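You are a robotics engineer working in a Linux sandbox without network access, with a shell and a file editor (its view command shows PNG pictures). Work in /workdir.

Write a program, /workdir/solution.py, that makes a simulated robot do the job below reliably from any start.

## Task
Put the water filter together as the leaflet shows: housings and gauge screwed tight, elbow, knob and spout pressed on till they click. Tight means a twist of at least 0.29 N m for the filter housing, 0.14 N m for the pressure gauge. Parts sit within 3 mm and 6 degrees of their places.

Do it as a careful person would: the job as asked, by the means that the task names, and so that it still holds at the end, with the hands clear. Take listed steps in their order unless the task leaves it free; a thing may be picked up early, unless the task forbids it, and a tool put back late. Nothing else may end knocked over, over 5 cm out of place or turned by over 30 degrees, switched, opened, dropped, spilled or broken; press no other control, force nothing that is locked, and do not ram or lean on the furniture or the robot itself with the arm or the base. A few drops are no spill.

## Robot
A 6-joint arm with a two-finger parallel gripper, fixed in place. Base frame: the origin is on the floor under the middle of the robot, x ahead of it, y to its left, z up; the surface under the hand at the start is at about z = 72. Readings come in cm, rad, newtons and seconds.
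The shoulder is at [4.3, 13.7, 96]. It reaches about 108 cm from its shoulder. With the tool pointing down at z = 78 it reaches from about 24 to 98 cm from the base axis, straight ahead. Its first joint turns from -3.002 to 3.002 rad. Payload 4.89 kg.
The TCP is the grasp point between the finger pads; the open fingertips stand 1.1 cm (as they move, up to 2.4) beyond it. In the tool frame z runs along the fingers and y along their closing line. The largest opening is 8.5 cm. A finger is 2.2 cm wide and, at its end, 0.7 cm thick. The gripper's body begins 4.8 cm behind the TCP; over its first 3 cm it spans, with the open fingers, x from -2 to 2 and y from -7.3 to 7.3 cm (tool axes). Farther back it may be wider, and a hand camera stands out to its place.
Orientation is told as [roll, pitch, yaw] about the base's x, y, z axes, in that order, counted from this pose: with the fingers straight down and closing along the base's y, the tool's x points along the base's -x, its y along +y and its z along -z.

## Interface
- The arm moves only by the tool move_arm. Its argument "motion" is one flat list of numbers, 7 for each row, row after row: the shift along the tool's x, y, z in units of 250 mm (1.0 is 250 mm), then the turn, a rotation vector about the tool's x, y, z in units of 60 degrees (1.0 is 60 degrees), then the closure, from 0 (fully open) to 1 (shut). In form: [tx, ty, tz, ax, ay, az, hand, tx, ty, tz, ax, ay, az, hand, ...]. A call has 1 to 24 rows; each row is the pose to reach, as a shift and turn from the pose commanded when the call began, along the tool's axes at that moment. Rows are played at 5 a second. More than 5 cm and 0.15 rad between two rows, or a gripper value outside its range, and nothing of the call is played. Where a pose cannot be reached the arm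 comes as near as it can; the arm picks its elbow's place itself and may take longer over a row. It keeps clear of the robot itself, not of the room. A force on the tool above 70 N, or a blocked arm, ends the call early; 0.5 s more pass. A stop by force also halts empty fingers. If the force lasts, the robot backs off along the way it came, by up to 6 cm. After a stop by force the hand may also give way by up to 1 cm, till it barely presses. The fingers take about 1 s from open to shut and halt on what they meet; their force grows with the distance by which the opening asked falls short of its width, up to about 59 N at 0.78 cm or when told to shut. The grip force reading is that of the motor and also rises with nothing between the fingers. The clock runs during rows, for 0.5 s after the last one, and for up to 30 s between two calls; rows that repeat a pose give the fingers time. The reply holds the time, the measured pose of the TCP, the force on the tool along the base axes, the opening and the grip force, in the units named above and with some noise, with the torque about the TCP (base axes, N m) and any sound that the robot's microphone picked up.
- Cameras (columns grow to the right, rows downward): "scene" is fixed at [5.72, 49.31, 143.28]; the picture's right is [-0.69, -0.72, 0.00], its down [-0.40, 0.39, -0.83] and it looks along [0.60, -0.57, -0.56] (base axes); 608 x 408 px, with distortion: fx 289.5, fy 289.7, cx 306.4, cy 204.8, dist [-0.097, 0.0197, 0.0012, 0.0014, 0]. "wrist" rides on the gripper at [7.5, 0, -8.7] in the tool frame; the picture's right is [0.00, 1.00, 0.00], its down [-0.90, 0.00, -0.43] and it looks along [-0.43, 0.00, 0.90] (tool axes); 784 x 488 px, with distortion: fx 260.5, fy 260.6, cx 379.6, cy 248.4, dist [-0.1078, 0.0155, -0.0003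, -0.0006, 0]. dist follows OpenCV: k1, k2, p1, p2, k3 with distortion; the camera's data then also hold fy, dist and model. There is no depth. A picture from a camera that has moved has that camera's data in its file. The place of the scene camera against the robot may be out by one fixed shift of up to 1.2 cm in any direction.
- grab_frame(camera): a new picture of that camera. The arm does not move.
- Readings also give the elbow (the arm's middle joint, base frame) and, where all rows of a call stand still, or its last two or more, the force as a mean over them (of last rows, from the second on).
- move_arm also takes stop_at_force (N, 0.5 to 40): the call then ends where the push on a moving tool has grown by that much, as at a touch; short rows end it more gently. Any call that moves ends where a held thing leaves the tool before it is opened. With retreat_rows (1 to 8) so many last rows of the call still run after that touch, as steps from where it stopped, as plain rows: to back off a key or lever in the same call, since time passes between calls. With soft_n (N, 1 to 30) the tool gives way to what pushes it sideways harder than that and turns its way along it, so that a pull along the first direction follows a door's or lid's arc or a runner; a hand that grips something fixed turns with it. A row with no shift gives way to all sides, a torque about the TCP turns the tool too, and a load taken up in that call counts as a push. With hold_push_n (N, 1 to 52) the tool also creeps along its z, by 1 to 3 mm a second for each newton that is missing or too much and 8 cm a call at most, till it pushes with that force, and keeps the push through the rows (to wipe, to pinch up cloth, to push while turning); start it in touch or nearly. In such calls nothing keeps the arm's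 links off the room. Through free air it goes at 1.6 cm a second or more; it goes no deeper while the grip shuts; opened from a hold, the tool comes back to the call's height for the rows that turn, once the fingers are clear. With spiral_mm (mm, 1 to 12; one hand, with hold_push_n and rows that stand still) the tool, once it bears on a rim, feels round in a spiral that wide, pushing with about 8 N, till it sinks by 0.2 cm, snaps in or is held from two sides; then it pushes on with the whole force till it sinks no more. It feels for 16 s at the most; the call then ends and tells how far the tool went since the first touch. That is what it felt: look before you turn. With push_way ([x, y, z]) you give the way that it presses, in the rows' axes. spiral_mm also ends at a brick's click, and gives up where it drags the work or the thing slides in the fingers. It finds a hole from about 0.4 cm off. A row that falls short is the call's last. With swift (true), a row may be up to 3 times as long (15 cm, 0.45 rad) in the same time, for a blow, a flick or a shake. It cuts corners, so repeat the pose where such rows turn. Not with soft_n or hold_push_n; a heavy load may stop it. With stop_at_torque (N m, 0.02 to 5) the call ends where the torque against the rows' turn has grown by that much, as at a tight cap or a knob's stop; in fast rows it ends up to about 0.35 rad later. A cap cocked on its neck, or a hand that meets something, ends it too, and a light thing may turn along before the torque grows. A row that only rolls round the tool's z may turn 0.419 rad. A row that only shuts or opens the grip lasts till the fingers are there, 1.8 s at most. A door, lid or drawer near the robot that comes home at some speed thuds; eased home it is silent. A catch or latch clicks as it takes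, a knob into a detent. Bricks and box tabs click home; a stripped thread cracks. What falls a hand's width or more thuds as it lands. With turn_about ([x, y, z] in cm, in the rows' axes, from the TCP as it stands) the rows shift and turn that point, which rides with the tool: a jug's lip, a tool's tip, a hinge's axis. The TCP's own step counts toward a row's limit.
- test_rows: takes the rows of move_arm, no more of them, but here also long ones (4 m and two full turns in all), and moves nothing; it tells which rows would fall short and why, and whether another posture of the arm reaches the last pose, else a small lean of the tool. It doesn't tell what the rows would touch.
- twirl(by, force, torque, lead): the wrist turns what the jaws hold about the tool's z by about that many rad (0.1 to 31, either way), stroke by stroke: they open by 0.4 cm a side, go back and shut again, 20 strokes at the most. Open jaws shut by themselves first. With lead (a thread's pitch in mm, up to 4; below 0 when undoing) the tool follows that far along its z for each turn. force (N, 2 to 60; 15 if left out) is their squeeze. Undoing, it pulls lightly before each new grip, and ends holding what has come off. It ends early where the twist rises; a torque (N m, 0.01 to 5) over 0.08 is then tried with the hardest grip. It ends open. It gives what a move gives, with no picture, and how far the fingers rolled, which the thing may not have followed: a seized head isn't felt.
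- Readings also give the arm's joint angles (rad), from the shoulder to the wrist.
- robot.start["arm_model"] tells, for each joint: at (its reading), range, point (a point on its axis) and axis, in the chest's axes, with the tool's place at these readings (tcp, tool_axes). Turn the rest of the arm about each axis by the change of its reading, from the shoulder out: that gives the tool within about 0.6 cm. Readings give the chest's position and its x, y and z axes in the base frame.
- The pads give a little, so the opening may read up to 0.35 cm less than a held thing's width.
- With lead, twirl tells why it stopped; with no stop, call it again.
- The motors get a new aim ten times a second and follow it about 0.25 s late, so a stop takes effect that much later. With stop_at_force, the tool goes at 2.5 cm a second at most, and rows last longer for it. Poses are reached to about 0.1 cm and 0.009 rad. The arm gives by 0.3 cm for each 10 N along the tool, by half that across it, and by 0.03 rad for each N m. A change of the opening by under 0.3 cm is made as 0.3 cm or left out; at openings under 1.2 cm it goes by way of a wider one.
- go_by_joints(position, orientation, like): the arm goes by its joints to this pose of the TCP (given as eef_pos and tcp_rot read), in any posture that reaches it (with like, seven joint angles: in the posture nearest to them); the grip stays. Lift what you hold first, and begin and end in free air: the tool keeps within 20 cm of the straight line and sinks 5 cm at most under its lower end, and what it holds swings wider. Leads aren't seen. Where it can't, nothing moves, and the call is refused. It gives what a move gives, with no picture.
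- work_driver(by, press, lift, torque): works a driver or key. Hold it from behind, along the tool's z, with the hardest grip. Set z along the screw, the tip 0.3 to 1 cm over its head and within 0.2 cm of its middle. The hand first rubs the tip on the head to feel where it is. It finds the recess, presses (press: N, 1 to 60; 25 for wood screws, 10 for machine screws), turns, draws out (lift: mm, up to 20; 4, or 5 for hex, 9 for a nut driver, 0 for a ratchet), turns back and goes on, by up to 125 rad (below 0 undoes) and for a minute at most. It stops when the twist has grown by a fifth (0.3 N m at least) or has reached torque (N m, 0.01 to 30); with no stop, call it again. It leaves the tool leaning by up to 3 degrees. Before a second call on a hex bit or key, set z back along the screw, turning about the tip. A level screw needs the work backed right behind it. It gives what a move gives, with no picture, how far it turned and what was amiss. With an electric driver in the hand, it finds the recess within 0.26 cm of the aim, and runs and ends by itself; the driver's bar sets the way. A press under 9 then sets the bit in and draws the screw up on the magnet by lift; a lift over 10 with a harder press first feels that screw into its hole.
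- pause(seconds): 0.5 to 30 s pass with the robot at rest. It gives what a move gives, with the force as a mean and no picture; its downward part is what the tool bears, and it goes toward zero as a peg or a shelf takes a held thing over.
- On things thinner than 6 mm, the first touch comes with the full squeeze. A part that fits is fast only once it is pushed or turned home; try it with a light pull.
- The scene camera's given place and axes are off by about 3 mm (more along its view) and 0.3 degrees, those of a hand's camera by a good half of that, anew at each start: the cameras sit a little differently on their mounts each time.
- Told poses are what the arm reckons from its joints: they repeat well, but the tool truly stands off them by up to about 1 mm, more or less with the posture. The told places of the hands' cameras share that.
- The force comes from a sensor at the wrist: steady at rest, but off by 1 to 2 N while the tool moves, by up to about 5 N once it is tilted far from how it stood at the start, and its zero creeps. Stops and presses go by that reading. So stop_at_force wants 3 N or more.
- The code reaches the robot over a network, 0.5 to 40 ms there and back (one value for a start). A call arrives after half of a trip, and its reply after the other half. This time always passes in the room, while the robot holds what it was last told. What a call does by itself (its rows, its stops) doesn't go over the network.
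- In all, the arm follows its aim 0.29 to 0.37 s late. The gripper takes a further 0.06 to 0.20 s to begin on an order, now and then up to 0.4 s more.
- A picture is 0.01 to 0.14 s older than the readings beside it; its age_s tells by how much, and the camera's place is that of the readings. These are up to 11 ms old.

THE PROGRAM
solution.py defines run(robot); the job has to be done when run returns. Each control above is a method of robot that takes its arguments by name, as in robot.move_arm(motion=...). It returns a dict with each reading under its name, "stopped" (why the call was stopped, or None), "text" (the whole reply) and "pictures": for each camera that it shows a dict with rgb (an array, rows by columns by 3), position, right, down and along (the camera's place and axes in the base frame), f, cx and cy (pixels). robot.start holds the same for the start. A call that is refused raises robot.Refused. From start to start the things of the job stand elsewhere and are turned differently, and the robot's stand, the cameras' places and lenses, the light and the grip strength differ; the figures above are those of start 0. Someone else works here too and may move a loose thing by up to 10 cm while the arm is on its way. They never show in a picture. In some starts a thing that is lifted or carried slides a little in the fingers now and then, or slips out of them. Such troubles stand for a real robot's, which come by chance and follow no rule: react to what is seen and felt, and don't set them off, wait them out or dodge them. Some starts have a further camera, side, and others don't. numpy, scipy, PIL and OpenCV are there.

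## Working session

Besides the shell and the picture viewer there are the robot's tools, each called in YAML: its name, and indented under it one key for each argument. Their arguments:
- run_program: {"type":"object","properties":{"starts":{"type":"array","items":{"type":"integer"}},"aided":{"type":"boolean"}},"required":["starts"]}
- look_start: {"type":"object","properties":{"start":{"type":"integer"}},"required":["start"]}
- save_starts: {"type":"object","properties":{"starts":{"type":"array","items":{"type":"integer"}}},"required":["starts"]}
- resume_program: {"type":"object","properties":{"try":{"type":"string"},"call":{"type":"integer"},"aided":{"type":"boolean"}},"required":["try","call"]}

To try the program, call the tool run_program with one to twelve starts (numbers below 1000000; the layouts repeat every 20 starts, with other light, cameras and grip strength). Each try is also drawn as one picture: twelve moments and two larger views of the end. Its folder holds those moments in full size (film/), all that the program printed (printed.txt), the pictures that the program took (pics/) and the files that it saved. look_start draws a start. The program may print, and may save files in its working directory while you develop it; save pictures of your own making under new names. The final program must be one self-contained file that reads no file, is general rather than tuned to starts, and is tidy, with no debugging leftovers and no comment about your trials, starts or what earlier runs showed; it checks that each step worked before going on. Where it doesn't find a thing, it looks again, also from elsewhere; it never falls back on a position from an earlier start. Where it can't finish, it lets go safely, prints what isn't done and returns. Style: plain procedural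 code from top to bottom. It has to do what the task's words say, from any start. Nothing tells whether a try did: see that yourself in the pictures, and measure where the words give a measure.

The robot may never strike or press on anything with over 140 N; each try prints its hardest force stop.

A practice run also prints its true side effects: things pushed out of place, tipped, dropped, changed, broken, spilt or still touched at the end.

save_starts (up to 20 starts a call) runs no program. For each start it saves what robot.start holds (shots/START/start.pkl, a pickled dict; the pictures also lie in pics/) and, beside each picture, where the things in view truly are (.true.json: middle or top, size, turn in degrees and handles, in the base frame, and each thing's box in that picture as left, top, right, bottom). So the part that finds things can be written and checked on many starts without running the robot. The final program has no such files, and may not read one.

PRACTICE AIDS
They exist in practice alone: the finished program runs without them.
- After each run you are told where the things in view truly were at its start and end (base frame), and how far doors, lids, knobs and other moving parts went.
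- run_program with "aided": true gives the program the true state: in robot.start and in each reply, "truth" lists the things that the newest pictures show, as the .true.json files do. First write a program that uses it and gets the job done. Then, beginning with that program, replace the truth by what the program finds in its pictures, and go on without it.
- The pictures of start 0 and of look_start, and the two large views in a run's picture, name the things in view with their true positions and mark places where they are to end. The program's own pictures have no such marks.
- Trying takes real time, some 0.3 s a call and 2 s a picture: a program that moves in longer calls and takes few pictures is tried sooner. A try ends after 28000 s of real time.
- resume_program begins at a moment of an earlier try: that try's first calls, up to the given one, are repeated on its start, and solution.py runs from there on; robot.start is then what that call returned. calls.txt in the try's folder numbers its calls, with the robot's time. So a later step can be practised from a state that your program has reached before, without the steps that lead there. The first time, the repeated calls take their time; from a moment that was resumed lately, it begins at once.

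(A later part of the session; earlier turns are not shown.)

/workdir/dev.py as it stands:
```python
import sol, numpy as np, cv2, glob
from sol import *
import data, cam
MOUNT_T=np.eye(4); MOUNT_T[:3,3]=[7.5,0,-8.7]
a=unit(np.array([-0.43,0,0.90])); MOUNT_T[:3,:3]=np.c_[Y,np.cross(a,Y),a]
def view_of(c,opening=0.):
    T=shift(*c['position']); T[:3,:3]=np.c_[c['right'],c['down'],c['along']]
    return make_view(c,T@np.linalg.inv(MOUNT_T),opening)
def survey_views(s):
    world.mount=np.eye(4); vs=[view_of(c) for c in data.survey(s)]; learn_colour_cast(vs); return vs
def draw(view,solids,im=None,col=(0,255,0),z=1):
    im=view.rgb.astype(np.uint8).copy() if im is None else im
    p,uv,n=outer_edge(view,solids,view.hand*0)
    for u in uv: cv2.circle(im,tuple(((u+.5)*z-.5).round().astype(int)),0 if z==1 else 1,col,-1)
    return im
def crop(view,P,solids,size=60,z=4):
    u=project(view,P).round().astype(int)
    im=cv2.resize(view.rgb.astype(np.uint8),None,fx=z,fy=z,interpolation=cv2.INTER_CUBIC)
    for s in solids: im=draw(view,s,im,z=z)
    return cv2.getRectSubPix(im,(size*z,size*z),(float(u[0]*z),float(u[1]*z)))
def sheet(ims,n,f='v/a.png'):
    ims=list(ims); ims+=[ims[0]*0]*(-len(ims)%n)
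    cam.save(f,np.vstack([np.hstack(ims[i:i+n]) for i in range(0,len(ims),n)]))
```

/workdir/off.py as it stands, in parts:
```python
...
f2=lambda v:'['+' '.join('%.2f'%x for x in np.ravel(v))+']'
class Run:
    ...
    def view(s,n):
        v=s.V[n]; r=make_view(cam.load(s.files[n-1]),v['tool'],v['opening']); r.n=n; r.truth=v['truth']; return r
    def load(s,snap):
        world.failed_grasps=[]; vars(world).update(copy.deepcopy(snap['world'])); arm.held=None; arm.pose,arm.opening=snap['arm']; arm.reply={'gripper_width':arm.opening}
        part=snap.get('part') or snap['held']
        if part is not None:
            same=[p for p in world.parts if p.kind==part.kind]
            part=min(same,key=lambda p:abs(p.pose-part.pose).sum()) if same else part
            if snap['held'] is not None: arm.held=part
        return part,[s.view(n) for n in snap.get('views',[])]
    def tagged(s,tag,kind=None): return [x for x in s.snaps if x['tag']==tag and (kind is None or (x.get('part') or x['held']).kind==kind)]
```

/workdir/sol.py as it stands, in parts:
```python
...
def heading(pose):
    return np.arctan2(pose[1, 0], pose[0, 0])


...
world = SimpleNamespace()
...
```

run_program:
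  starts: [26,28,31,32,35,38,39]
  aided: true

```text
start 26: the program ran to its end; ended at 1367 s after 862 calls; force stops 0; side effects: none; picture: runs/031_start26/film.png
truly, at the start (base frame, cm): filter base middle [67.2, -6.6, 75.4], turned -90.0 degrees; housing seal middle [51.7, 30.2, 73.6], turned -87.0 degrees; sediment cartridge middle [55.0, -12.1, 77.2], turned 180.0 degrees; housing seal middle [52.1, 23.1, 73.6], turned -87.0 degrees; carbon cartridge middle [61.9, -31.2, 77.8], turned 88.0 degrees; housing seal middle [52.5, 16.0, 73.6], turned -87.0 degrees; softener cartridge middle [53.0, -5.8, 77.2], turned -150.0 degrees; filter housing middle [50.3, 5.4, 74.8], turned 127.0 degrees; filter housing middle [60.1, 23.6, 79.0], turned -87.0 degrees; filter housing middle [64.5, 16.3, 79.0], turned -87.0 degrees; inlet elbow middle [68.0, -28.8, 73.5], turned 71.0 degrees; pressure gauge middle [54.4, -54.1, 73.7], turned -9.0 degrees; valve knob middle [63.5, -39.6, 73.7], turned -16.0 degrees; swan spout middle [74.6, -42.3, 73.8], turned -179.0 degrees; leaflet middle [84.2, -2.6, 85.3], turned -90.0 degrees; draining tray middle [56.6, 23.4, 72.7], turned -87.0 degrees
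truly, at the end (base frame, cm): filter base middle [67.1, -6.6, 75.4], turned -90.0 degrees; housing seal middle [69.9, -15.4, 75.7], turned -115.0 degrees; sediment cartridge middle [69.9, 2.1, 82.3], turned -164.0 degrees; housing seal middle [69.8, 2.2, 75.7], turned -56.0 degrees; carbon cartridge middle [69.8, -6.7, 82.3], turned 119.0 degrees; housing seal middle [69.9, -6.6, 75.7], turned -102.0 degrees; softener cartridge middle [69.9, -15.5, 82.3], turned -149.0 degrees; filter housing middle [69.9, -15.4, 82.4], turned -84.0 degrees; filter housing middle [69.9, -6.6, 82.4], turned -137.0 degrees; filter housing middle [69.8, 2.2, 82.4], turned -91.0 degrees; inlet elbow middle [62.6, 5.2, 77.4], turned -89.0 degrees; pressure gauge middle [62.6, -2.3, 77.5], turned 36.0 degrees; valve knob middle [62.7, -11.1, 76.9], turned -1.0 degrees; swan spout middle [60.2, -17.8, 82.7], turned -91.0 degrees; draining tray middle [56.6, 23.4, 72.7], turned -87.0 degrees; leaflet middle [84.2, -2.6, 85.3], turned -90.0 degrees
The water filter is put together.
862 130 cpu 102.777930031 wall 24633 1957 rss 353

start 28: the program ran to its end; ended at 3261 s after 2153 calls; force stops 0; side effects: none; picture: runs/031_start28/film.png
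truly, at the start (base frame, cm): filter base middle [81.4, 14.2, 75.4], turned -89.0 degrees; housing seal middle [68.5, 50.2, 73.6], turned -95.0 degrees; sediment cartridge middle [69.0, 8.1, 77.2], turned -180.0 degrees; housing seal middle [67.9, 43.1, 73.6], turned -95.0 degrees; carbon cartridge middle [81.2, -21.1, 77.8], turned -39.0 degrees; housing seal middle [67.3, 36.0, 73.6], turned -95.0 degrees; softener cartridge middle [61.2, 13.9, 77.2], turned -96.0 degrees; filter housing middle [80.5, 49.6, 79.0], turned -95.0 degrees; filter housing middle [75.9, 42.5, 79.0], turned -95.0 degrees; filter housing middle [53.5, 22.7, 74.8], turned 75.0 degrees; inlet elbow middle [99.2, -7.7, 72.9], turned 27.0 degrees; pressure gauge middle [75.1, -7.2, 74.3], turned -113.0 degrees; valve knob middle [95.3, -14.2, 73.1], turned -60.0 degrees; swan spout middle [78.5, -30.5, 73.4], turned 144.0 degrees; draining tray middle [72.7, -17.3, 72.9], turned -94.0 degrees
truly, at the end (base frame, cm): filter base middle [81.4, 14.3, 75.4], turned -89.0 degrees; housing seal middle [84.4, 5.5, 75.7], turned -105.0 degrees; sediment cartridge middle [83.9, 23.1, 82.3], turned 168.0 degrees; housing seal middle [84.2, 14.4, 75.7], turned -136.0 degrees; carbon cartridge middle [84.2, 14.4, 82.3], turned -8.0 degrees; housing seal middle [83.9, 23.1, 75.7], turned -127.0 degrees; softener cartridge middle [84.3, 5.6, 82.3], turned -110.0 degrees; filter housing middle [83.9, 23.1, 82.4], turned -131.0 degrees; filter housing middle [84.2, 14.3, 82.4], turned -142.0 degrees; filter housing middle [84.4, 5.5, 82.4], turned 146.0 degrees; inlet elbow middle [64.1, 12.9, 73.6], turned 97.0 degrees; pressure gauge middle [76.9, 18.5, 77.5], turned -97.0 degrees; valve knob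 middle [77.1, 9.7, 76.9], turned -44.0 degrees; swan spout middle [78.5, -30.5, 73.4], turned 144.0 degrees
Step 4: the part slipped out of the fingers
Step 12: the part slipped out of the fingers
Step 12: the elbow cannot be brought upright
Step 12: the elbow cannot be brought upright
Step 12: the elbow cannot be brought upright
Step 12: the elbow cannot be brought upright
Step 12: the elbow cannot be brought upright
Not fitted: elbow, spout
2153 458 cpu 366.625367149 wall 24633 3629 rss 387

start 31: the program ran to its end; ended at 1914 s after 1169 calls; force stops 0; side effects: none; picture: runs/031_start31/film.png
truly, at the start (base frame, cm): filter base middle [77.2, 8.4, 75.4], turned -90.0 degrees; housing seal middle [64.2, 44.5, 73.6], turned -90.0 degrees; sediment cartridge middle [74.1, -19.3, 77.8], turned -105.0 degrees; housing seal middle [64.2, 37.4, 73.6], turned -90.0 degrees; carbon cartridge middle [67.3, -27.6, 77.8], turned -135.0 degrees; housing seal middle [64.2, 30.3, 73.6], turned -90.0 degrees; softener cartridge middle [82.8, -39.0, 77.2], turned -20.0 degrees; filter housing middle [60.8, 17.7, 74.8], turned 100.0 degrees; filter housing middle [72.2, 37.4, 79.0], turned -90.0 degrees; filter housing middle [51.4, 22.8, 74.8], turned 97.0 degrees; inlet elbow middle [75.5, -39.6, 72.9], turned 92.0 degrees; pressure gauge middle [64.2, 0.7, 73.7], turned -176.0 degrees; valve knob middle [49.7, 2.8, 73.1], turned -132.0 degrees; swan spout middle [85.9, -26.0, 72.8], turned 115.0 degrees; draining tray middle [68.7, 37.4, 72.7], turned -90.0 degrees
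truly, at the end (base frame, cm): filter base middle [77.1, 8.4, 75.4], turned -90.0 degrees; housing seal middle [79.9, -0.4, 75.7], turned -104.0 degrees; sediment cartridge middle [79.9, 17.2, 82.3], turned -75.0 degrees; housing seal middle [79.9, 8.4, 75.7], turned -54.0 degrees; carbon cartridge middle [79.8, 8.4, 82.3], turned -106.0 degrees; housing seal middle [79.9, 17.3, 75.7], turned -130.0 degrees; softener cartridge middle [79.9, -0.3, 82.3], turned 60.0 degrees; filter housing middle [79.9, 8.4, 82.4], turned -8.0 degrees; filter housing middle [79.9, 17.2, 82.4], turned -110.0 degrees; filter housing middle [79.9, -0.4, 82.4], turned 103.0 degrees; inlet elbow middle [72.7, 20.3, 77.4], turned -92.0 degrees; pressure gauge middle [72.7, 12.8, 77.5], turned -178.0 degrees; valve knob middle [72.7, 4.0, 76.9], turned -131.0 degrees; swan spout middle [70.3, -2.8, 82.7], turned -89.0 degrees
Step 1: the part slipped out of the fingers
Step 12: the part slipped out of the fingers
Step 13: the part slipped out of the fingers
Step 13: the part slipped out of the fingers
The water filter is put together.
1169 233 cpu 215.570905969 wall 24633 2616 rss 383

start 32: the program ran to its end; ended at 1582 s after 970 calls; force stops 0; side effects: none; picture: runs/031_start32/film.png
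truly, at the start (base frame, cm): filter base middle [75.7, -7.1, 75.4], turned -95.0 degrees; housing seal middle [64.0, 30.9, 73.6], turned -92.0 degrees; sediment cartridge middle [77.6, -38.2, 77.8], turned -108.0 degrees; housing seal middle [63.8, 23.8, 73.6], turned -92.0 degrees; carbon cartridge middle [79.9, -44.9, 77.8], turned -80.0 degrees; housing seal middle [63.5, 16.6, 73.6], turned -92.0 degrees; softener cartridge middle [76.2, -28.4, 77.8], turned -90.0 degrees; filter housing middle [76.1, 30.8, 79.0], turned -92.0 degrees; filter housing middle [71.8, 23.5, 79.0], turned -92.0 degrees; filter housing middle [75.5, 15.8, 79.0], turned -92.0 degrees; inlet elbow middle [81.1, -29.8, 73.5], turned -20.0 degrees; pressure gauge middle [71.1, -40.3, 74.3], turned -174.0 degrees; valve knob middle [89.4, -33.0, 73.1], turned -63.0 degrees; swan spout middle [72.2, -52.6, 72.8], turned 6.0 degrees
truly, at the end (base frame, cm): filter base middle [75.6, -7.1, 75.4], turned -96.0 degrees; housing seal middle [77.5, -16.2, 75.7], turned -112.0 degrees; sediment cartridge middle [79.2, 1.3, 82.3], turned -83.0 degrees; housing seal middle [78.4, -7.4, 75.7], turned -84.0 degrees; carbon cartridge middle [78.3, -7.4, 82.3], turned -55.0 degrees; housing seal middle [79.3, 1.4, 75.7], turned -143.0 degrees; softener cartridge middle [77.6, -16.2, 82.3], turned -81.0 degrees; filter housing middle [77.5, -16.2, 82.4], turned -149.0 degrees; filter housing middle [78.4, -7.4, 82.4], turned -146.0 degrees; filter housing middle [79.3, 1.4, 82.4], turned -86.0 degrees; inlet elbow middle [72.4, 5.1, 77.4], turned -97.0 degrees; pressure gauge middle [71.7, -2.3, 77.5], turned 115.0 degrees; valve knob middle [70.8, -11.1, 76.9], turned -54.0 degrees; swan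 spout middle [67.7, -17.6, 82.7], turned -96.0 degrees; draining tray middle [68.3, 23.6, 72.7], turned -92.0 degrees
Step 10: the gauge has moved
The water filter is put together.
970 163 cpu 142.296150567 wall 24644 2239 rss 377

start 35: the program ran to its end; ended at 1419 s after 903 calls; force stops 0; side effects: none; picture: runs/031_start35/film.png
truly, at the start (base frame, cm): filter base middle [76.5, 3.2, 75.4], turned -90.0 degrees; housing seal middle [61.6, 39.4, 73.6], turned -87.0 degrees; sediment cartridge middle [55.9, -4.3, 77.2], turned -165.0 degrees; housing seal middle [62.0, 32.3, 73.6], turned -87.0 degrees; carbon cartridge middle [76.5, -33.4, 77.8], turned -74.0 degrees; housing seal middle [62.4, 25.2, 73.6], turned -87.0 degrees; softener cartridge middle [79.2, -18.8, 77.8], turned 117.0 degrees; filter housing middle [95.3, 36.4, 74.8], turned -32.0 degrees; filter housing middle [70.0, 32.7, 79.0], turned -87.0 degrees; filter housing middle [74.4, 25.4, 79.0], turned -87.0 degrees; inlet elbow middle [63.6, 10.2, 72.9], turned 172.0 degrees; pressure gauge middle [63.4, -7.9, 73.7], turned -133.0 degrees; valve knob middle [67.5, -19.1, 73.7], turned 32.0 degrees; swan spout middle [68.6, -42.5, 72.8], turned 156.0 degrees; draining tray middle [66.5, 32.5, 72.7], turned -87.0 degrees; leaflet middle [94.2, 7.4, 85.3], turned -90.0 degrees
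truly, at the end (base frame, cm): filter base middle [76.4, 3.2, 75.4], turned -90.0 degrees; housing seal middle [79.2, -5.7, 75.7], turned -101.0 degrees; sediment cartridge middle [79.2, 12.0, 82.3], turned -149.0 degrees; housing seal middle [79.2, 3.1, 75.7], turned -71.0 degrees; carbon cartridge middle [79.2, 3.1, 82.3], turned -60.0 degrees; housing seal middle [79.3, 11.9, 75.7], turned -149.0 degrees; softener cartridge middle [79.2, -5.7, 82.3], turned 132.0 degrees; filter housing middle [79.2, -5.7, 82.4], turned 132.0 degrees; filter housing middle [79.2, 11.9, 82.4], turned -80.0 degrees; filter housing middle [79.2, 3.1, 82.4], turned -139.0 degrees; inlet elbow middle [72.1, 15.0, 77.4], turned -90.0 degrees; pressure gauge middle [72.0, 7.6, 77.5], turned -116.0 degrees; valve knob middle [72.0, -1.2, 76.9], turned 17.0 degrees; swan spout middle [69.5, -8.0, 82.7], turned -90.0 degrees; draining tray middle [66.5, 32.5, 72.7], turned -87.0 degrees
The water filter is put together.
903 137 cpu 106.833310288 wall 24633 1963 rss 370

start 38: the program ran to its end; ended at 2837 s after 1645 calls; force stops 0; side effects: none; picture: runs/031_start38/film.png
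truly, at the start (base frame, cm): filter base middle [72.2, -6.6, 75.4], turned -90.0 degrees; housing seal middle [59.2, 29.5, 73.6], turned -90.0 degrees; sediment cartridge middle [59.3, -53.0, 77.2], turned 143.0 degrees; housing seal middle [59.2, 22.4, 73.6], turned -90.0 degrees; carbon cartridge middle [71.2, -42.8, 77.8], turned -90.0 degrees; housing seal middle [59.2, 15.3, 73.6], turned -90.0 degrees; softener cartridge middle [57.2, -17.0, 77.2], turned -168.0 degrees; filter housing middle [71.2, 29.9, 79.0], turned -90.0 degrees; filter housing middle [67.2, 22.4, 79.0], turned -90.0 degrees; filter housing middle [47.1, -9.8, 74.8], turned 33.0 degrees; inlet elbow middle [65.5, -44.8, 73.5], turned 80.0 degrees; pressure gauge middle [63.3, -28.0, 74.3], turned -18.0 degrees; valve knob middle [76.9, -31.6, 73.7], turned 118.0 degrees; swan spout middle [77.0, -49.4, 72.8], turned 6.0 degrees; leaflet middle [90.0, -3.7, 85.3], turned -89.0 degrees; draining tray middle [63.7, -35.6, 72.9], turned -90.0 degrees
truly, at the end (base frame, cm): filter base middle [71.9, -6.6, 75.4], turned -90.0 degrees; housing seal middle [74.6, -15.4, 75.7], turned -121.0 degrees; sediment cartridge middle [74.7, 2.2, 82.3], turned -172.0 degrees; housing seal middle [74.8, -6.6, 75.7], turned -92.0 degrees; carbon cartridge middle [74.7, -6.6, 82.3], turned -60.0 degrees; housing seal middle [74.7, 2.2, 75.7], turned -135.0 degrees; softener cartridge middle [74.7, -15.4, 82.3], turned -169.0 degrees; filter housing middle [74.7, -6.6, 82.4], turned -141.0 degrees; filter housing middle [74.7, 2.2, 82.4], turned -127.0 degrees; filter housing middle [74.6, -15.4, 82.4], turned 128.0 degrees; inlet elbow middle [67.6, 5.3, 77.4], turned -91.0 degrees; pressure gauge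 middle [67.5, -2.2, 77.5], turned 51.0 degrees; valve knob middle [67.5, -11.0, 76.9], turned 103.0 degrees; swan spout middle [65.0, -17.8, 82.7], turned -90.0 degrees; draining tray middle [63.7, 22.4, 72.7], turned -90.0 degrees; leaflet middle [90.0, -3.7, 85.3], turned -89.0 degrees
Step 12: the elbow cannot be brought upright
Step 12: the elbow cannot be brought upright
Step 12: the elbow cannot be brought upright
Step 12: the elbow cannot be brought upright
The water filter is put together.
1645 313 cpu 352.717549471 wall 24644 3358 rss 363

start 39: the program ran to its end; ended at 1371 s after 897 calls; force stops 0; side effects: none; picture: runs/031_start39/film.png
truly, at the start (base frame, cm): filter base middle [75.6, 9.0, 75.4], turned -85.0 degrees; housing seal middle [62.4, 44.8, 73.6], turned -87.0 degrees; sediment cartridge middle [59.4, 7.9, 77.2], turned -76.0 degrees; housing seal middle [62.8, 37.7, 73.6], turned -87.0 degrees; carbon cartridge middle [79.4, -27.0, 77.8], turned 14.0 degrees; housing seal middle [63.2, 30.6, 73.6], turned -87.0 degrees; softener cartridge middle [85.6, -37.9, 77.2], turned 135.0 degrees; filter housing middle [74.3, 45.9, 79.0], turned -87.0 degrees; filter housing middle [70.8, 38.1, 79.0], turned -87.0 degrees; filter housing middle [88.9, 39.9, 74.8], turned -10.0 degrees; inlet elbow middle [56.6, 2.0, 72.9], turned -103.0 degrees; pressure gauge middle [50.5, 13.3, 73.7], turned 126.0 degrees; valve knob middle [81.4, -14.5, 73.7], turned -26.0 degrees; swan spout middle [70.6, -15.4, 73.4], turned -5.0 degrees; draining tray middle [68.7, -20.6, 72.9], turned -90.0 degrees
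truly, at the end (base frame, cm): filter base middle [75.6, 9.0, 75.4], turned -85.0 degrees; housing seal middle [79.2, 0.4, 75.7], turned -98.0 degrees; sediment cartridge middle [77.7, 18.0, 82.3], turned -56.0 degrees; housing seal middle [78.5, 9.2, 75.7], turned -67.0 degrees; carbon cartridge middle [78.4, 9.2, 82.3], turned 34.0 degrees; housing seal middle [77.7, 18.0, 75.7], turned -146.0 degrees; softener cartridge middle [79.1, 0.4, 82.3], turned -144.0 degrees; filter housing middle [78.4, 9.2, 82.4], turned -131.0 degrees; filter housing middle [77.7, 18.0, 82.4], turned -101.0 degrees; filter housing middle [79.2, 0.4, 82.4], turned -15.0 degrees; inlet elbow middle [70.3, 20.4, 77.4], turned -86.0 degrees; pressure gauge middle [70.9, 13.0, 77.5], turned 121.0 degrees; valve knob middle [71.6, 4.2, 76.9], turned -36.0 degrees; swan spout middle [69.7, -2.7, 82.7], turned -86.0 degrees
The water filter is put together.
897 137 cpu 109.69695927 wall 24644 2004 rss 372
```

```bash
cd /workdir
./L 031_start28 | awk '/STEP 11/{f=1} f' | cut -c1-150 | grep -v 'PLAN none' | head -60; ./L 031_start38 | awk '/STEP 11/{f=1} f' | cut -c1-150 | grep -v 'PLAN none' | head -30
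```

```text
STEP 11 elbow call 749 cpu 122
INSPECT 2s elbow c[99.23 -7.49 72.80] tilt 89.8 head -156.5 ERR[0.03 0.21 -0.10] ttilt 90.0 tyaw 27.0 merit 2.14 sup 0.55 agr 0.77 [122, 123, 124]
DRAG True
INSPECT 2s elbow c[99.13 -7.03 72.76] tilt 90.1 head -154.4 ERR[0.03 0.27 -0.14] ttilt 90.0 tyaw 28.0 merit 2.04 sup 0.50 agr 0.76 [125, 126, 127]
DRAG True
INSPECT 2s elbow c[99.05 -6.66 72.68] tilt 90.0 head -154.2 ERR[0.15 0.24 -0.22] ttilt 90.0 tyaw 27.0 merit 2.04 sup 0.50 agr 0.76 [128, 129, 130]
DRAG True
INSPECT 2s elbow c[98.70 -6.20 72.74] tilt 89.3 head -149.8 ERR[0.10 0.30 -0.16] ttilt 90.0 tyaw 32.0 merit 2.01 sup 0.48 agr 0.76 [131, 132, 133]
DRAG True
INSPECT 1s elbow c[98.47 -6.02 72.85] tilt 89.8 head -147.6 ERR[-0.03 0.28 -0.05] ttilt 90.0 tyaw 34.0 merit 2.02 sup 0.49 agr 0.76 [134, 135, 136]
PLAN 0.4s hold [0.70 0.00 1.60] cost 3.91 tilt 55 spin -148 -> [51.50 3.43 73.00] tilt 55 spin 0
HOVER True elbow c[98.56 -6.06 72.71] tilt 90.4 head -146.8 ERR[0.06 0.24 -0.19] ttilt 90.0 tyaw 34.0 sup 0.47 agr 0.84/0.81 137
REF elbow c[98.57 -6.07 72.71] tilt 90.4 head -146.8 ERR[0.17 0.13 -0.19] ttilt 90.0 tyaw 34.0 w 3.19
NOTE 836 None thud [0.00 -0.50 -0.30] stopped in row 23: the held thing left the tool; t
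PRINT Step 12: the part slipped out of the fingers
WITHDRAW call 836 held None
BASE sup 0.77 seen [81.31 14.37] 1.34 known [81.37 14.35] 1.33 ([81.4, 14.3], -89.0)
SURVEY 18s base [81.37 14.35] 1.33 ([81.4, 14.3, 75.4], -89.0) mount [-0.06 0.21 -0.33] [-0.09 0.19 -0.16]
   elbo1.97 spou1.35
STEP 11 elbow call 873 cpu 156
INSPECT 1s elbow c[58.76 -30.37 73.58] tilt 180.0 head 143.3 ERR[0.06 0.03 -0.02] ttilt 180.0 tyaw -36.0 merit 2.29 sup 0.70 agr 0.82 [155, 156, 157]
PLAN 0.5s hold [0.65 0.00 1.70] cost 2.38 tilt 12 spin -127 -> [60.06 7.58 75.20] tilt 12 spin -7
HOVER True elbow c[58.77 -30.39 73.58] tilt 179.9 head 143.7 ERR[0.07 0.01 -0.02] ttilt 180.0 tyaw -36.0 sup 0.69 agr 0.82/0.83 158
REF elbow c[58.76 -30.38 73.58] tilt 179.9 head 143.7 ERR[0.16 0.02 -0.02] ttilt 179.0 tyaw -37.0 w 3.28
GRIP 160 kept elbow c[59.99 7.03 76.54] tilt 179.8 head -97.0 ERR[-0.11 0.23 -0.06] ttilt 179.0 tyaw 83.0
INSPECT 1s elbow c[60.00 7.09 73.61] tilt 180.0 head -100.7 ERR[-0.00 0.29 0.01] ttilt 180.0 tyaw 83.0 merit 2.11 sup 0.65 agr 0.76 [161, 162, 163]
PLAN 0.0s hold [0.65 0.00 2.40] cost 0.50 tilt 0 spin -11 -> [52.09 5.58 75.20] tilt 0 spin -11
HOVER True elbow c[60.01 7.03 73.60] tilt 180.0 head -99.2 ERR[0.01 0.23 0.00] ttilt 180.0 tyaw 83.0 sup 0.65 agr 0.88/0.83 164
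REF elbow c[60.00 6.99 73.60] tilt 180.0 head -99.2 ERR[-0.00 0.19 0.00] ttilt 180.0 tyaw 83.0 w 3.31
GRIP 166 kept elbow c[51.95 5.04 76.61] tilt 179.7 head -100.8 ERR[-0.05 0.24 0.01] ttilt 180.0 tyaw 81.0
INSPECT 1s elbow c[51.93 5.15 73.61] tilt 179.7 head -101.0 ERR[-0.07 0.25 0.01] ttilt 180.0 tyaw 81.0 merit 2.11 sup 0.62 agr 0.78 [167, 168, 169]
PLAN 0.0s hold [0.65 0.00 2.40] cost 0.50 tilt 0 spin -11 -> [52.10 5.58 75.21] tilt 0 spin -11
HOVER True elbow c[51.94 5.10 73.61] tilt 179.7 head -100.4 ERR[-0.06 0.20 0.01] ttilt 180.0 tyaw 81.0 sup 0.64 agr 0.88/0.83 170
REF elbow c[51.93 5.06 73.61] tilt 179.7 head -100.4 ERR[-0.07 0.16 0.01] ttilt 180.0 tyaw 81.0 w 3.31
GRIP 172 kept elbow c[51.96 5.20 76.58] tilt 179.7 head -101.0 ERR[-0.04 0.20 -0.02] ttilt 180.0 tyaw 81.0
INSPECT 1s elbow c[51.94 5.22 73.61] tilt 179.7 head -101.7 ERR[-0.06 0.22 0.01] ttilt 180.0 tyaw 81.0 merit 2.14 sup 0.66 agr 0.77 [173, 174, 175]
PLAN 0.0s hold [0.65 0.00 2.40] cost 0.50 tilt 0 spin -12 -> [52.11 5.58 75.20] tilt 0 spin -12
HOVER True elbow c[51.96 5.18 73.62] tilt 179.8 head -100.7 ERR[-0.04 0.18 0.02] ttilt 180.0 tyaw 81.0 sup 0.66 agr 0.87/0.83 176
REF elbow c[51.95 5.14 73.62] tilt 179.8 head -100.7 ERR[-0.05 0.24 0.02] ttilt 180.0 tyaw 81.0 w 3.31
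GRIP 178 kept elbow c[51.99 5.09 76.48] tilt 179.8 head -101.8 ERR[-0.11 0.19 -0.02] ttilt 180.0 tyaw 80.0
INSPECT 1s elbow c[52.02 5.13 73.61] tilt 180.0 head -103.3 ERR[-0.08 0.23 0.01] ttilt 180.0 tyaw 80.0 merit 2.11 sup 0.65 agr 0.77 [179, 180, 181]
PLAN 0.0s hold [0.65 0.00 2.40] cost 0.50 tilt 0 spin -13 -> [52.11 5.57 75.20] tilt 0 spin -13
HOVER True elbow c[52.04 5.08 73.62] tilt 180.0 head -102.0 ERR[-0.06 0.18 0.02] ttilt 180.0 tyaw 80.0 sup 0.65 agr 0.87/0.83 182
REF elbow c[52.05 5.11 73.62] tilt 180.0 head -102.0 ERR[-0.05 0.21 0.02] ttilt 180.0 tyaw 79.0 w 3.31
GRIP 184 kept elbow c[51.99 5.13 76.58] tilt 179.9 head -103.2 ERR[-0.11 0.23 -0.02] ttilt 180.0 tyaw 78.0
INSPECT 1s elbow c[52.01 5.16 73.63] tilt 180.0 head -104.6 ERR[0.01 0.26 0.03] ttilt 180.0 tyaw 78.0 merit 2.11 sup 0.64 agr 0.77 [185, 186, 187]
PLAN 0.0s hold [0.65 0.00 2.40] cost 0.50 tilt 0 spin -15 -> [52.13 5.57 75.20] tilt 0 spin -15
HOVER True elbow c[52.03 5.14 73.63] tilt 179.9 head -103.6 ERR[0.03 0.24 0.03] ttilt 180.0 tyaw 78.0 sup 0.66 agr 0.88/0.83 188
REF elbow c[52.04 5.17 73.63] tilt 179.9 head -103.6 ERR[-0.06 0.17 0.03] ttilt 180.0 tyaw 78.0 w 3.28
GRIP 190 kept elbow c[51.94 5.11 76.59] tilt 179.9 head -104.6 ERR[-0.06 0.21 -0.01] ttilt 180.0 tyaw 77.0
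INSPECT 2s elbow c[52.00 5.16 73.67] tilt 179.9 head -105.9 ERR[0.00 0.26 0.07] ttilt 180.0 tyaw 77.0 merit 2.12 sup 0.66 agr 0.77 [191, 192, 193]
PLAN 0.0s hold [0.65 0.00 2.40] cost 0.51 tilt 0 spin -16 -> [52.13 5.57 75.20] tilt 0 spin -16
HOVER True elbow c[52.01 5.11 73.67] tilt 179.8 head -105.1 ERR[0.01 0.21 0.07] ttilt 180.0 tyaw 77.0 sup 0.66 agr 0.88/0.83 194
REF elbow c[52.01 5.12 73.67] tilt 179.8 head -105.1 ERR[0.01 0.22 0.07] ttilt 180.0 tyaw 76.0 w 3.31
GRIP 196 kept elbow c[51.99 5.14 76.63] tilt 179.8 head -106.1 ERR[-0.01 0.24 0.03] ttilt 180.0 tyaw 75.0
INSPECT 2s elbow c[52.00 5.20 73.65] tilt 179.8 head -107.6 ERR[0.00 0.30 0.05] ttilt 180.0 tyaw 75.0 merit 2.13 sup 0.66 agr 0.77 [197, 198, 199]
PLAN 0.1s hold [0.65 0.00 2.40] cost 0.51 tilt 0 spin -18 -> [52.15 5.57 75.20] tilt 0 spin -18
HOVER True elbow c[52.00 5.15 73.65] tilt 179.8 head -106.6 ERR[-0.00 0.25 0.05] ttilt 180.0 tyaw 75.0 sup 0.65 agr 0.89/0.83 200
REF elbow c[52.00 5.15 73.65] tilt 179.8 head -106.6 ERR[-0.00 0.25 0.05] ttilt 180.0 tyaw 75.0 w 3.31
GRIP 202 kept elbow c[51.99 5.02 76.59] tilt 179.7 head -107.6 ERR[-0.01 0.22 -0.01] ttilt 180.0 tyaw 74.0
STEP 11 elbow call 678 cpu 83
INSPECT 1s elbow c[65.43 -44.72 73.48] tilt 92.6 head -101.3 ERR[-0.07 0.08 -0.02] ttilt 90.0 tyaw 80.0 merit 2.21 sup 0.62 agr 0.80 [100, 101, 102]
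DRAG True
INSPECT 1s elbow c[65.40 -44.77 73.46] tilt 91.9 head -101.2 ERR[-0.10 0.13 -0.04] ttilt 90.0 tyaw 80.0 merit 2.21 sup 0.63 agr 0.79 [103, 104, 105]
DRAG True
INSPECT 1s elbow c[65.38 -44.77 73.51] tilt 92.4 head -102.1 ERR[-0.02 0.13 0.01] ttilt 90.0 tyaw 80.0 merit 2.19 sup 0.62 agr 0.79 [106, 107, 108]
DRAG True
INSPECT 1s elbow c[65.37 -44.81 73.52] tilt 92.4 head -102.5 ERR[-0.03 0.09 0.02] ttilt 90.0 tyaw 79.0 merit 2.19 sup 0.62 agr 0.79 [109, 110, 111]
DRAG True
INSPECT 1s elbow c[65.34 -44.83 73.48] tilt 92.0 head -101.4 ERR[-0.06 0.07 -0.02] ttilt 90.0 tyaw 80.0 merit 2.21 sup 0.61 agr 0.80 [112, 113, 114]
DRAG True
INSPECT 1s elbow c[65.33 -44.85 73.49] tilt 92.3 head -102.0 ERR[-0.07 0.15 -0.01] ttilt 90.0 tyaw 80.0 merit 2.20 sup 0.62 agr 0.80 [115, 116, 117]
DRAG True
INSPECT 1s elbow c[65.31 -44.84 73.48] tilt 92.0 head -101.3 ERR[-0.09 0.16 -0.02] ttilt 90.0 tyaw 80.0 merit 2.22 sup 0.63 agr 0.79 [118, 119, 120]
DRAG True
INSPECT 1s elbow c[65.29 -44.85 73.49] tilt 91.9 head -101.1 ERR[-0.11 0.15 -0.01] ttilt 90.0 tyaw 81.0 merit 2.18 sup 0.61 agr 0.79 [121, 122, 123]
DRAG True
PRINT Step 12: the elbow cannot be brought upright
WITHDRAW call 806 held None
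BASE sup 0.77 seen [71.94 -6.60] -0.11 known [71.95 -6.60] -0.13 ([71.9, -6.6], -90.0)
SURVEY 18s base [71.95 -6.60] -0.13 ([71.9, -6.6, 75.4], -90.0) mount [-0.01 0.12 -0.22] [-0.18 0.10 -0.13]
   elbo2.18 spou1.28
STEP 11 elbow call 842 cpu 145
INSPECT 1s elbow c[65.29 -44.79 73.43] tilt 90.7 head -98.0 ERR[-0.11 0.11 -0.07] ttilt 90.0 tyaw 83.0 merit 2.25 sup 0.61 agr 0.81 [139, 140, 141]
DRAG True
INSPECT 1s elbow c[65.17 -44.89 73.50] tilt 92.7 head -98.7 ERR[-0.03 0.11 -0.00] ttilt 90.0 tyaw 83.0 merit 2.20 sup 0.62 agr 0.80 [142, 143, 144]
DRAG True
INSPECT 1s elbow c[65.09 -44.86 73.52] tilt 91.5 head -100.6 ERR[-0.01 0.14 -0.08] ttilt 90.0 tyaw 81.0 merit 2.21 sup 0.62 agr 0.79 [145, 146, 147]
DRAG True
INSPECT 1s elbow c[64.77 -44.70 73.48] tilt 92.8 head -97.9 ERR[-0.13 0.10 -0.02] ttilt 90.0 tyaw 84.0 merit 2.21 sup 0.62 agr 0.80 [148, 149, 150]
```

```bash
cd /workdir && for s in 28 38; do awk '/STEP 11/{f=1} f' runs/031_start$s*/log.txt | grep -B3 -A3 hold_push | grep -v '#   e' | cut -c1-230 | head -12; done; cat > t20.py <<'EOF'
from off import *
R=Run('031_start38')
s=R.tagged('inspect','elbow')[0]; part,views=R.load(s)
ims=[v.rgb for v in views+[R.view(148)]]
cv2.imwrite('v/a.png',np.vstack([np.hstack(ims[:2]),np.hstack(ims[2:])])[...,::-1])
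print(world.low,world.high, [(f2(t[0][0][:3,3]),np.degrees(heading(t[0][0]))) for t in world.trays],f2(part.pose[:3,3]))
EOF
python t20.py
```

```text
    #762 24 {'stop_at_force': 4.0} [99.15 -7.86 76.37] r [20.23 -0.23 -44.81] F [0.00 -0.20 0.00] M [-0.03 0.04 0.01] w 0.0 38.3  
    #763 4 {'stop_at_force': 4.0} [99.18 -7.85 76.35] r [20.23 -0.23 -44.81] F [-0.10 -0.70 0.40] M [0.05 0.03 0.03] w 0.0 39.1 stopped in row 3: the force on the tool changed by as much a 
    #764 17 {'hold_push_n': 5, 'push_way': [0.0039999893333418635, -0.34571161261650296, 0.9383322870856733]} [99.12 -10.37 75.98] r [20.28 -0.06 -44.92] F [0.70 0.00 4.10] M [0.05 0.08 -0.01] w 0.0 38.8  
    #765 2  [99.10 -10.39 80.78] r [20.17 -0.23 -44.81] F [0.00 -0.70 -0.70] M [0.08 0.02 0.02] w 0.0 38.3  
--
    #780 24 {'stop_at_force': 4.0} [99.02 -7.41 76.39] r [19.82 0.00 -45.21] F [-0.40 -0.40 0.10] M [0.01 0.00 0.01] w 0.0 38.4  
    #781 4 {'stop_at_force': 4.0} [99.05 -7.39 76.35] r [19.88 -0.11 -45.21] F [-0.30 -0.60 0.20] M [0.04 0.01 0.02] w 0.0 38.6 stopped in row 3: the force on the tool changed by as much a 
    #782 17 {'hold_push_n': 5, 'push_way': [0.0019999986666669467, -0.3400774703490339, 0.9403952967589402]} [99.07 -9.92 76.00] r [20.11 -0.11 -45.21] F [0.60 0.20 3.80] M [0.01 0.03 -0.04] w 0.0 38.3  
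    #783 2  [98.97 -9.89 80.79] r [19.88 -0.06 -45.21] F [-0.20 -0.60 -0.50] M [0.07 0.00 0.00] w 0.0 38.2  
--
    #795 24 {'stop_at_force': 4.0} [98.93 -7.08 76.33] r [20.23 -0.17 -44.92] F [-0.70 0.20 2.40] M [0.01 -0.01 0.00] w 0.0 38.2  
    #796 4 {'stop_at_force': 4.0} [98.96 -7.06 76.34] r [20.23 -0.11 -44.92] F [-0.30 -0.50 0.10] M [0.04 -0.02 -0.01] w 0.0 38.6 stopped in row 3: the force on the tool changed by as much a 
    #692 24 {'stop_at_force': 4.0} [65.52 -43.45 77.13] r [-14.50 -13.92 -43.49] F [-0.40 1.20 1.60] M [-0.06 -0.03 -0.01] w 0.0 36.9  
    #693 4 {'stop_at_force': 4.0} [65.53 -43.41 76.88] r [-14.50 -13.92 -43.49] F [-0.50 0.90 1.40] M [-0.04 -0.06 0.01] w 0.0 37.2 stopped in row 4: the force on the tool changed by as much a 
    #694 16 {'hold_push_n': 5, 'push_way': [0.24061556631965508, 0.2429556078262432, 0.9397216193482261]} [66.53 -41.13 75.85] r [-14.50 -13.92 -43.49] F [-0.90 1.10 1.20] M [-0.08 -0.11 0.01] w 0.0 37.1  
    #695 2  [66.49 -41.01 80.86] r [-14.38 -13.92 -43.49] F [-1.20 1.10 0.50] M [-0.10 -0.13 0.00] w 0.0 37.6  
--
    #708 24 {'stop_at_force': 4.0} [65.50 -43.44 76.91] r [-14.38 -13.81 -42.91] F [-0.70 1.20 1.00] M [-0.08 -0.07 0.00] w 0.0 37.3  
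    #709 4 {'stop_at_force': 4.0} [65.50 -43.43 76.87] r [-14.38 -13.81 -42.80] F [-0.80 2.10 3.70] M [-0.01 0.01 0.00] w 0.0 37.1 stopped in row 3: the force on the tool changed by as much a 
    #710 16 {'hold_push_n': 5, 'push_way': [0.23867384538879372, 0.24119472239731943, 0.9406699216064083]} [66.46 -41.12 75.60] r [-14.38 -13.81 -42.80] F [-0.70 0.80 0.80] M [-0.06 -0.07 -0.01] w 0.0 36.8  
    #711 2  [66.42 -41.14 80.63] r [-14.38 -13.87 -42.80] F [-0.30 1.20 0.90] M [-0.10 0.00 -0.03] w 0.0 37.4  
--
    #725 24 {'stop_at_force': 4.0} [65.44 -43.46 77.03] r [-14.50 -13.92 -43.32] F [-0.30 1.10 0.90] M [-0.08 -0.01 0.00] w 0.0 36.7  
    #726 4 {'stop_at_force': 4.0} [65.46 -43.44 76.89] r [-14.50 -13.92 -43.32] F [-0.40 2.10 2.10] M [-0.04 0.02 0.00] w 0.0 37.3 stopped in row 3: the force on the tool changed by as much a 
[ 20.39038    -59.41398836] [99.39038    36.88601164] [('[63.79 21.99 72.30]', np.float64(0.0)), ('[63.79 -35.21 72.30]', np.float64(0.0))] [63.96 -43.92 73.56]
```

View /workdir/v/a.png

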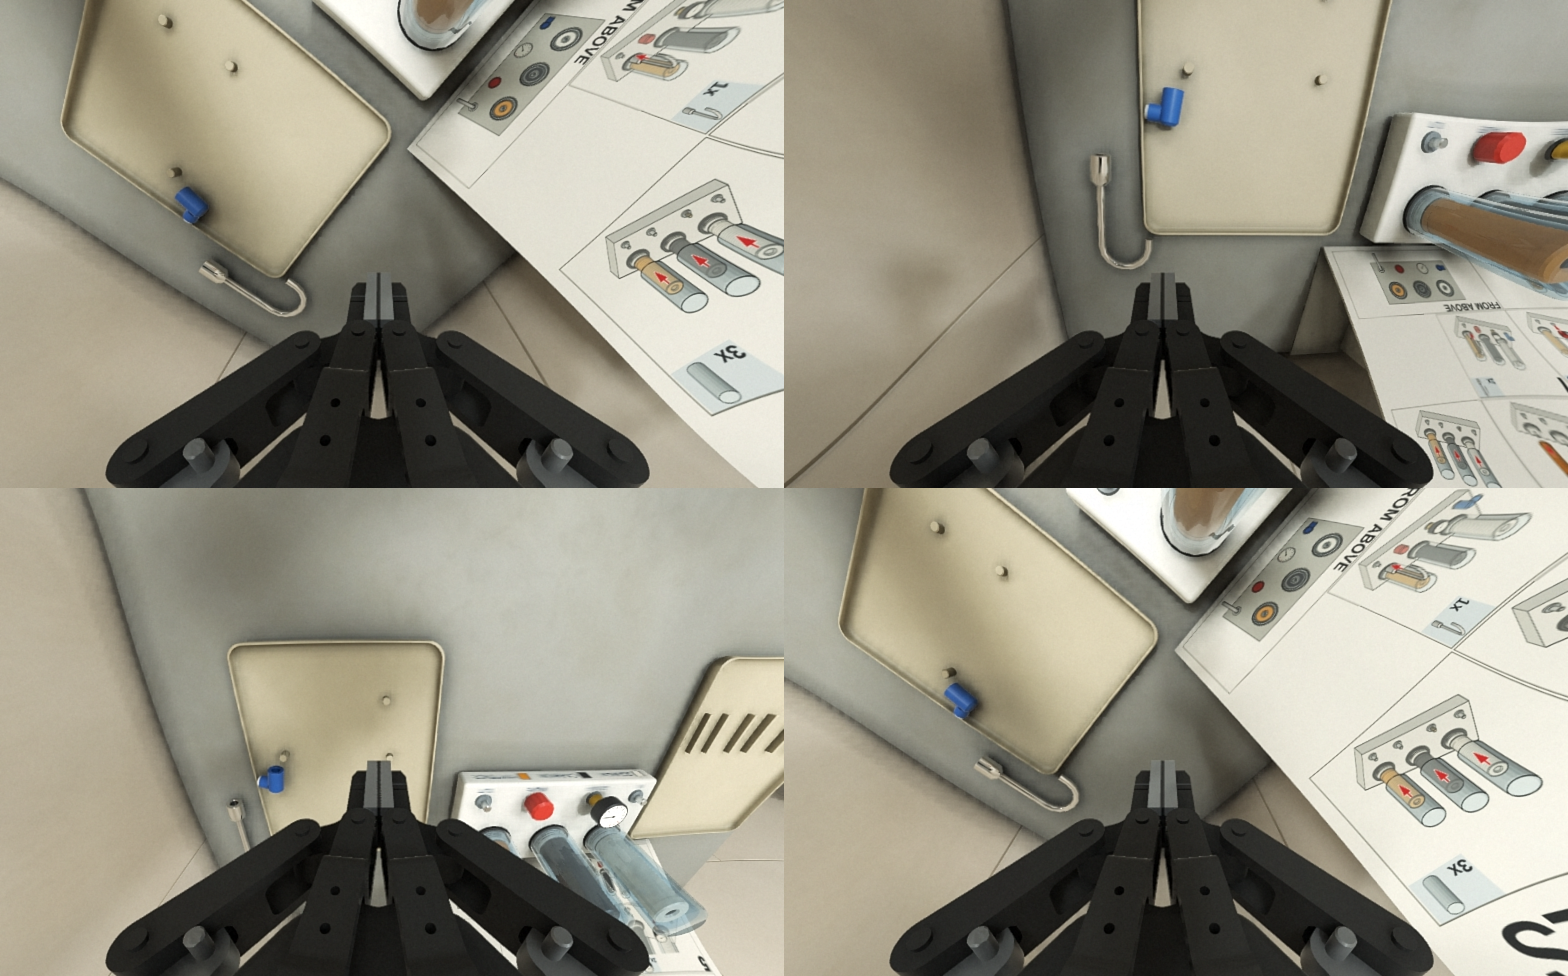

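```bash
cd /workdir && for s in 28 31; do python - <<EOF
import glob
L=[l.rstrip() for l in open(glob.glob('runs/031_start$s*/log.txt')[0]) if '#   e' not in l]
for i,l in enumerate(L):
    if 'slipped' in l:
        j=max(k for k in range(i) if L[k].startswith('REF'))
        print(L[j][:70]); print('\n'.join(x[:125] for x in L[j+1:i] if x.startswith('    #') or 'NOTE' in x)); print([x[:150] for x in L[i:] if x.startswith('INSPECT')][0]); print()
EOF
done; grep -h -c '^REF' runs/031_start*/log.txt;  grep -h CHANGED runs/031_start*/log.txt | cut -c1-200
```

```text
REF sediment c[68.90 8.20 77.20] tilt 0.1 head 0.0 ERR[-0.10 -0.00 -0.
    #206 3  [68.88 8.21 84.51] r [0.00 0.00 0.80] F [0.10 -0.10 -0.20] M [-0.01 0.01 -0.01] w 3.89 25.8
    #207 4  [68.90 8.24 95.61] r [-0.11 -0.40 0.80] F [0.30 0.10 0.00] M [-0.05 0.04 -0.01] w 3.51 0.0 stopped in row 4: the 
INSPECT 1s sediment c[68.93 8.25 77.22] tilt 0.0 head -0.0 ERR[-0.07 0.05 0.02] ttilt 0.0 tyaw 163.0 merit 1.56 sup 0.61 agr 0.54 [60, 61, 62]

REF elbow c[98.57 -6.07 72.71] tilt 90.4 head -146.8 ERR[0.17 0.13 -0.
    #834 3  [97.52 -6.81 77.13] r [-0.63 54.72 -147.31] F [-0.80 -0.90 -0.70] M [0.05 -0.06 -0.02] w 3.19 38.3
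    #835 3  [97.56 -10.45 88.84] r [-0.63 54.72 -147.31] F [-0.90 -1.10 -0.50] M [0.05 -0.04 0.01] w 3.19 39.6
NOTE 836 None thud [0.00 -0.50 -0.30] stopped in row 23: the held thing left the tool; t
    #836 24  [62.24 -10.07 102.35] r [9.51 -9.51 -11.57] F [0.00 -0.50 -0.30] M [0.04 0.02 0.02] w 2.29 0.0 stopped in row 23
INSPECT 1s elbow c[58.76 -30.37 73.58] tilt 180.0 head 143.3 ERR[0.06 0.03 -0.02] ttilt 180.0 tyaw -36.0 merit 2.29 sup 0.70 agr 0.82 [155, 156, 157]

REF seal c[64.17 37.46 73.62] tilt 0.6 head -0.2 ERR[0.07 -0.04 -0.08]
    #62 3  [62.40 39.26 78.77] r [0.69 0.29 44.69] F [-0.30 0.30 -1.00] M [-0.04 -0.04 -0.02] w 0.86 46.1
NOTE 63 None thud [-0.40 0.20 -0.60] stopped in row 3: the held thing left the tool; th
    #63 3  [62.49 39.15 90.97] r [0.63 0.00 44.69] F [-0.40 0.20 -0.60] M [-0.02 -0.05 0.00] w 0.0 37.2 stopped in row 3: the
INSPECT 1s seal c[64.22 30.27 73.62] tilt 0.5 head 0.0 ERR[0.02 -0.03 0.02] ttilt 0.0 tyaw -90.0 merit 2.19 sup 0.66 agr 0.77 [39, 40, 41]

REF elbow c[58.06 13.51 72.91] tilt 91.5 head 0.1 ERR[-0.14 -0.09 0.01
    #834 3  [58.16 14.97 77.69] r [-2.18 -35.35 -88.81] F [-2.00 1.40 -1.00] M [-0.16 -0.27 0.19] w 3.31 44.5
    #835 3  [58.19 14.95 91.03] r [-2.18 -35.35 -88.81] F [-1.50 1.40 -1.40] M [-0.19 -0.21 0.14] w 3.31 44.7
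NOTE 836 None thud [0.10 0.30 -1.90] stopped in row 8: the held thing left the tool; th
    #836 18  [56.33 9.16 91.07] r [-22.80 0.11 -65.32] F [0.10 0.30 -1.90] M [0.04 0.06 0.00] w 2.18 0.1 stopped in row 8: th
INSPECT 2s elbow c[64.41 8.70 72.90] tilt 90.6 head 140.2 ERR[0.11 -0.10 -0.00] ttilt 90.0 tyaw -39.0 merit 2.27 sup 0.66 agr 0.81 [161, 162, 163]

REF spout c[85.94 -25.89 72.89] tilt 93.4 head -155.0 ERR[0.04 0.01 -0
    #975 3  [87.29 -23.01 77.74] r [0.17 0.69 -64.97] F [-1.00 0.70 -2.20] M [-0.06 -0.17 -0.01] w 0.9 45.7
NOTE 976 None thud [-0.90 0.20 -1.70] stopped in row 3: the held thing left the tool; th
    #976 3  [87.26 -22.99 91.02] r [0.17 0.69 -64.97] F [-0.90 0.20 -1.70] M [0.01 -0.15 -0.01] w 0.0 35.5 stopped in row 3: 
INSPECT 3s spout c[87.22 -17.48 73.48] tilt 96.0 head 60.1 ERR[0.02 0.02 0.08] ttilt 98.0 tyaw 3.0 merit 1.26 sup 0.38 agr 0.43 [195, 196, 197]

REF spout c[87.27 -17.52 73.46] tilt 97.0 head 60.2 ERR[0.07 -0.02 0.0
    #1029 3  [81.32 -16.88 79.28] r [-0.29 -11.00 -30.19] F [-1.30 1.10 -2.10] M [-0.13 -0.18 0.00] w 2.18 36.7
    #1030 4  [81.28 -16.87 94.59] r [-0.17 -11.12 -30.19] F [-1.20 1.20 -1.10] M [-0.17 -0.19 -0.02] w 1.29 0.1 stopped in ro
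INSPECT 3s spout c[84.83 -14.21 73.58] tilt 92.7 head 84.5 ERR[0.03 -0.01 0.28] ttilt 91.0 tyaw 80.0 merit 1.28 sup 0.41 agr 0.46 [216, 217, 218]

17
54
24
19
18
19
18
GRIP 87 CHANGED from housing c[83.93 23.20 96.80] tilt 0.3 head -28.9 ERR[0.03 -0.00 2.90] ttilt 1.0 tyaw -126.0 to housing c[83.93 23.20 93.73] tilt 0.3 head -28.9 ERR[0.03 0.00 -0.17] ttilt 1.0 tyaw
GRIP 114 CHANGED from gauge c[76.82 18.64 81.36] tilt 0.2 head 16.0 ERR[-0.28 0.04 0.86] ttilt 3.0 tyaw -99.0 to gauge c[76.82 18.64 80.62] tilt 0.2 head 16.0 ERR[-0.28 0.04 0.12] ttilt 3.0 tyaw -99.0
GRIP 151 CHANGED from spout c[58.06 0.57 75.99] tilt 89.7 head -179.7 ERR[0.56 0.27 0.29] ttilt 92.0 tyaw 5.0 to spout c[58.03 0.61 74.16] tilt 89.7 head -179.7 ERR[0.53 0.31 -1.54] ttilt 92.0 tyaw 5.
```

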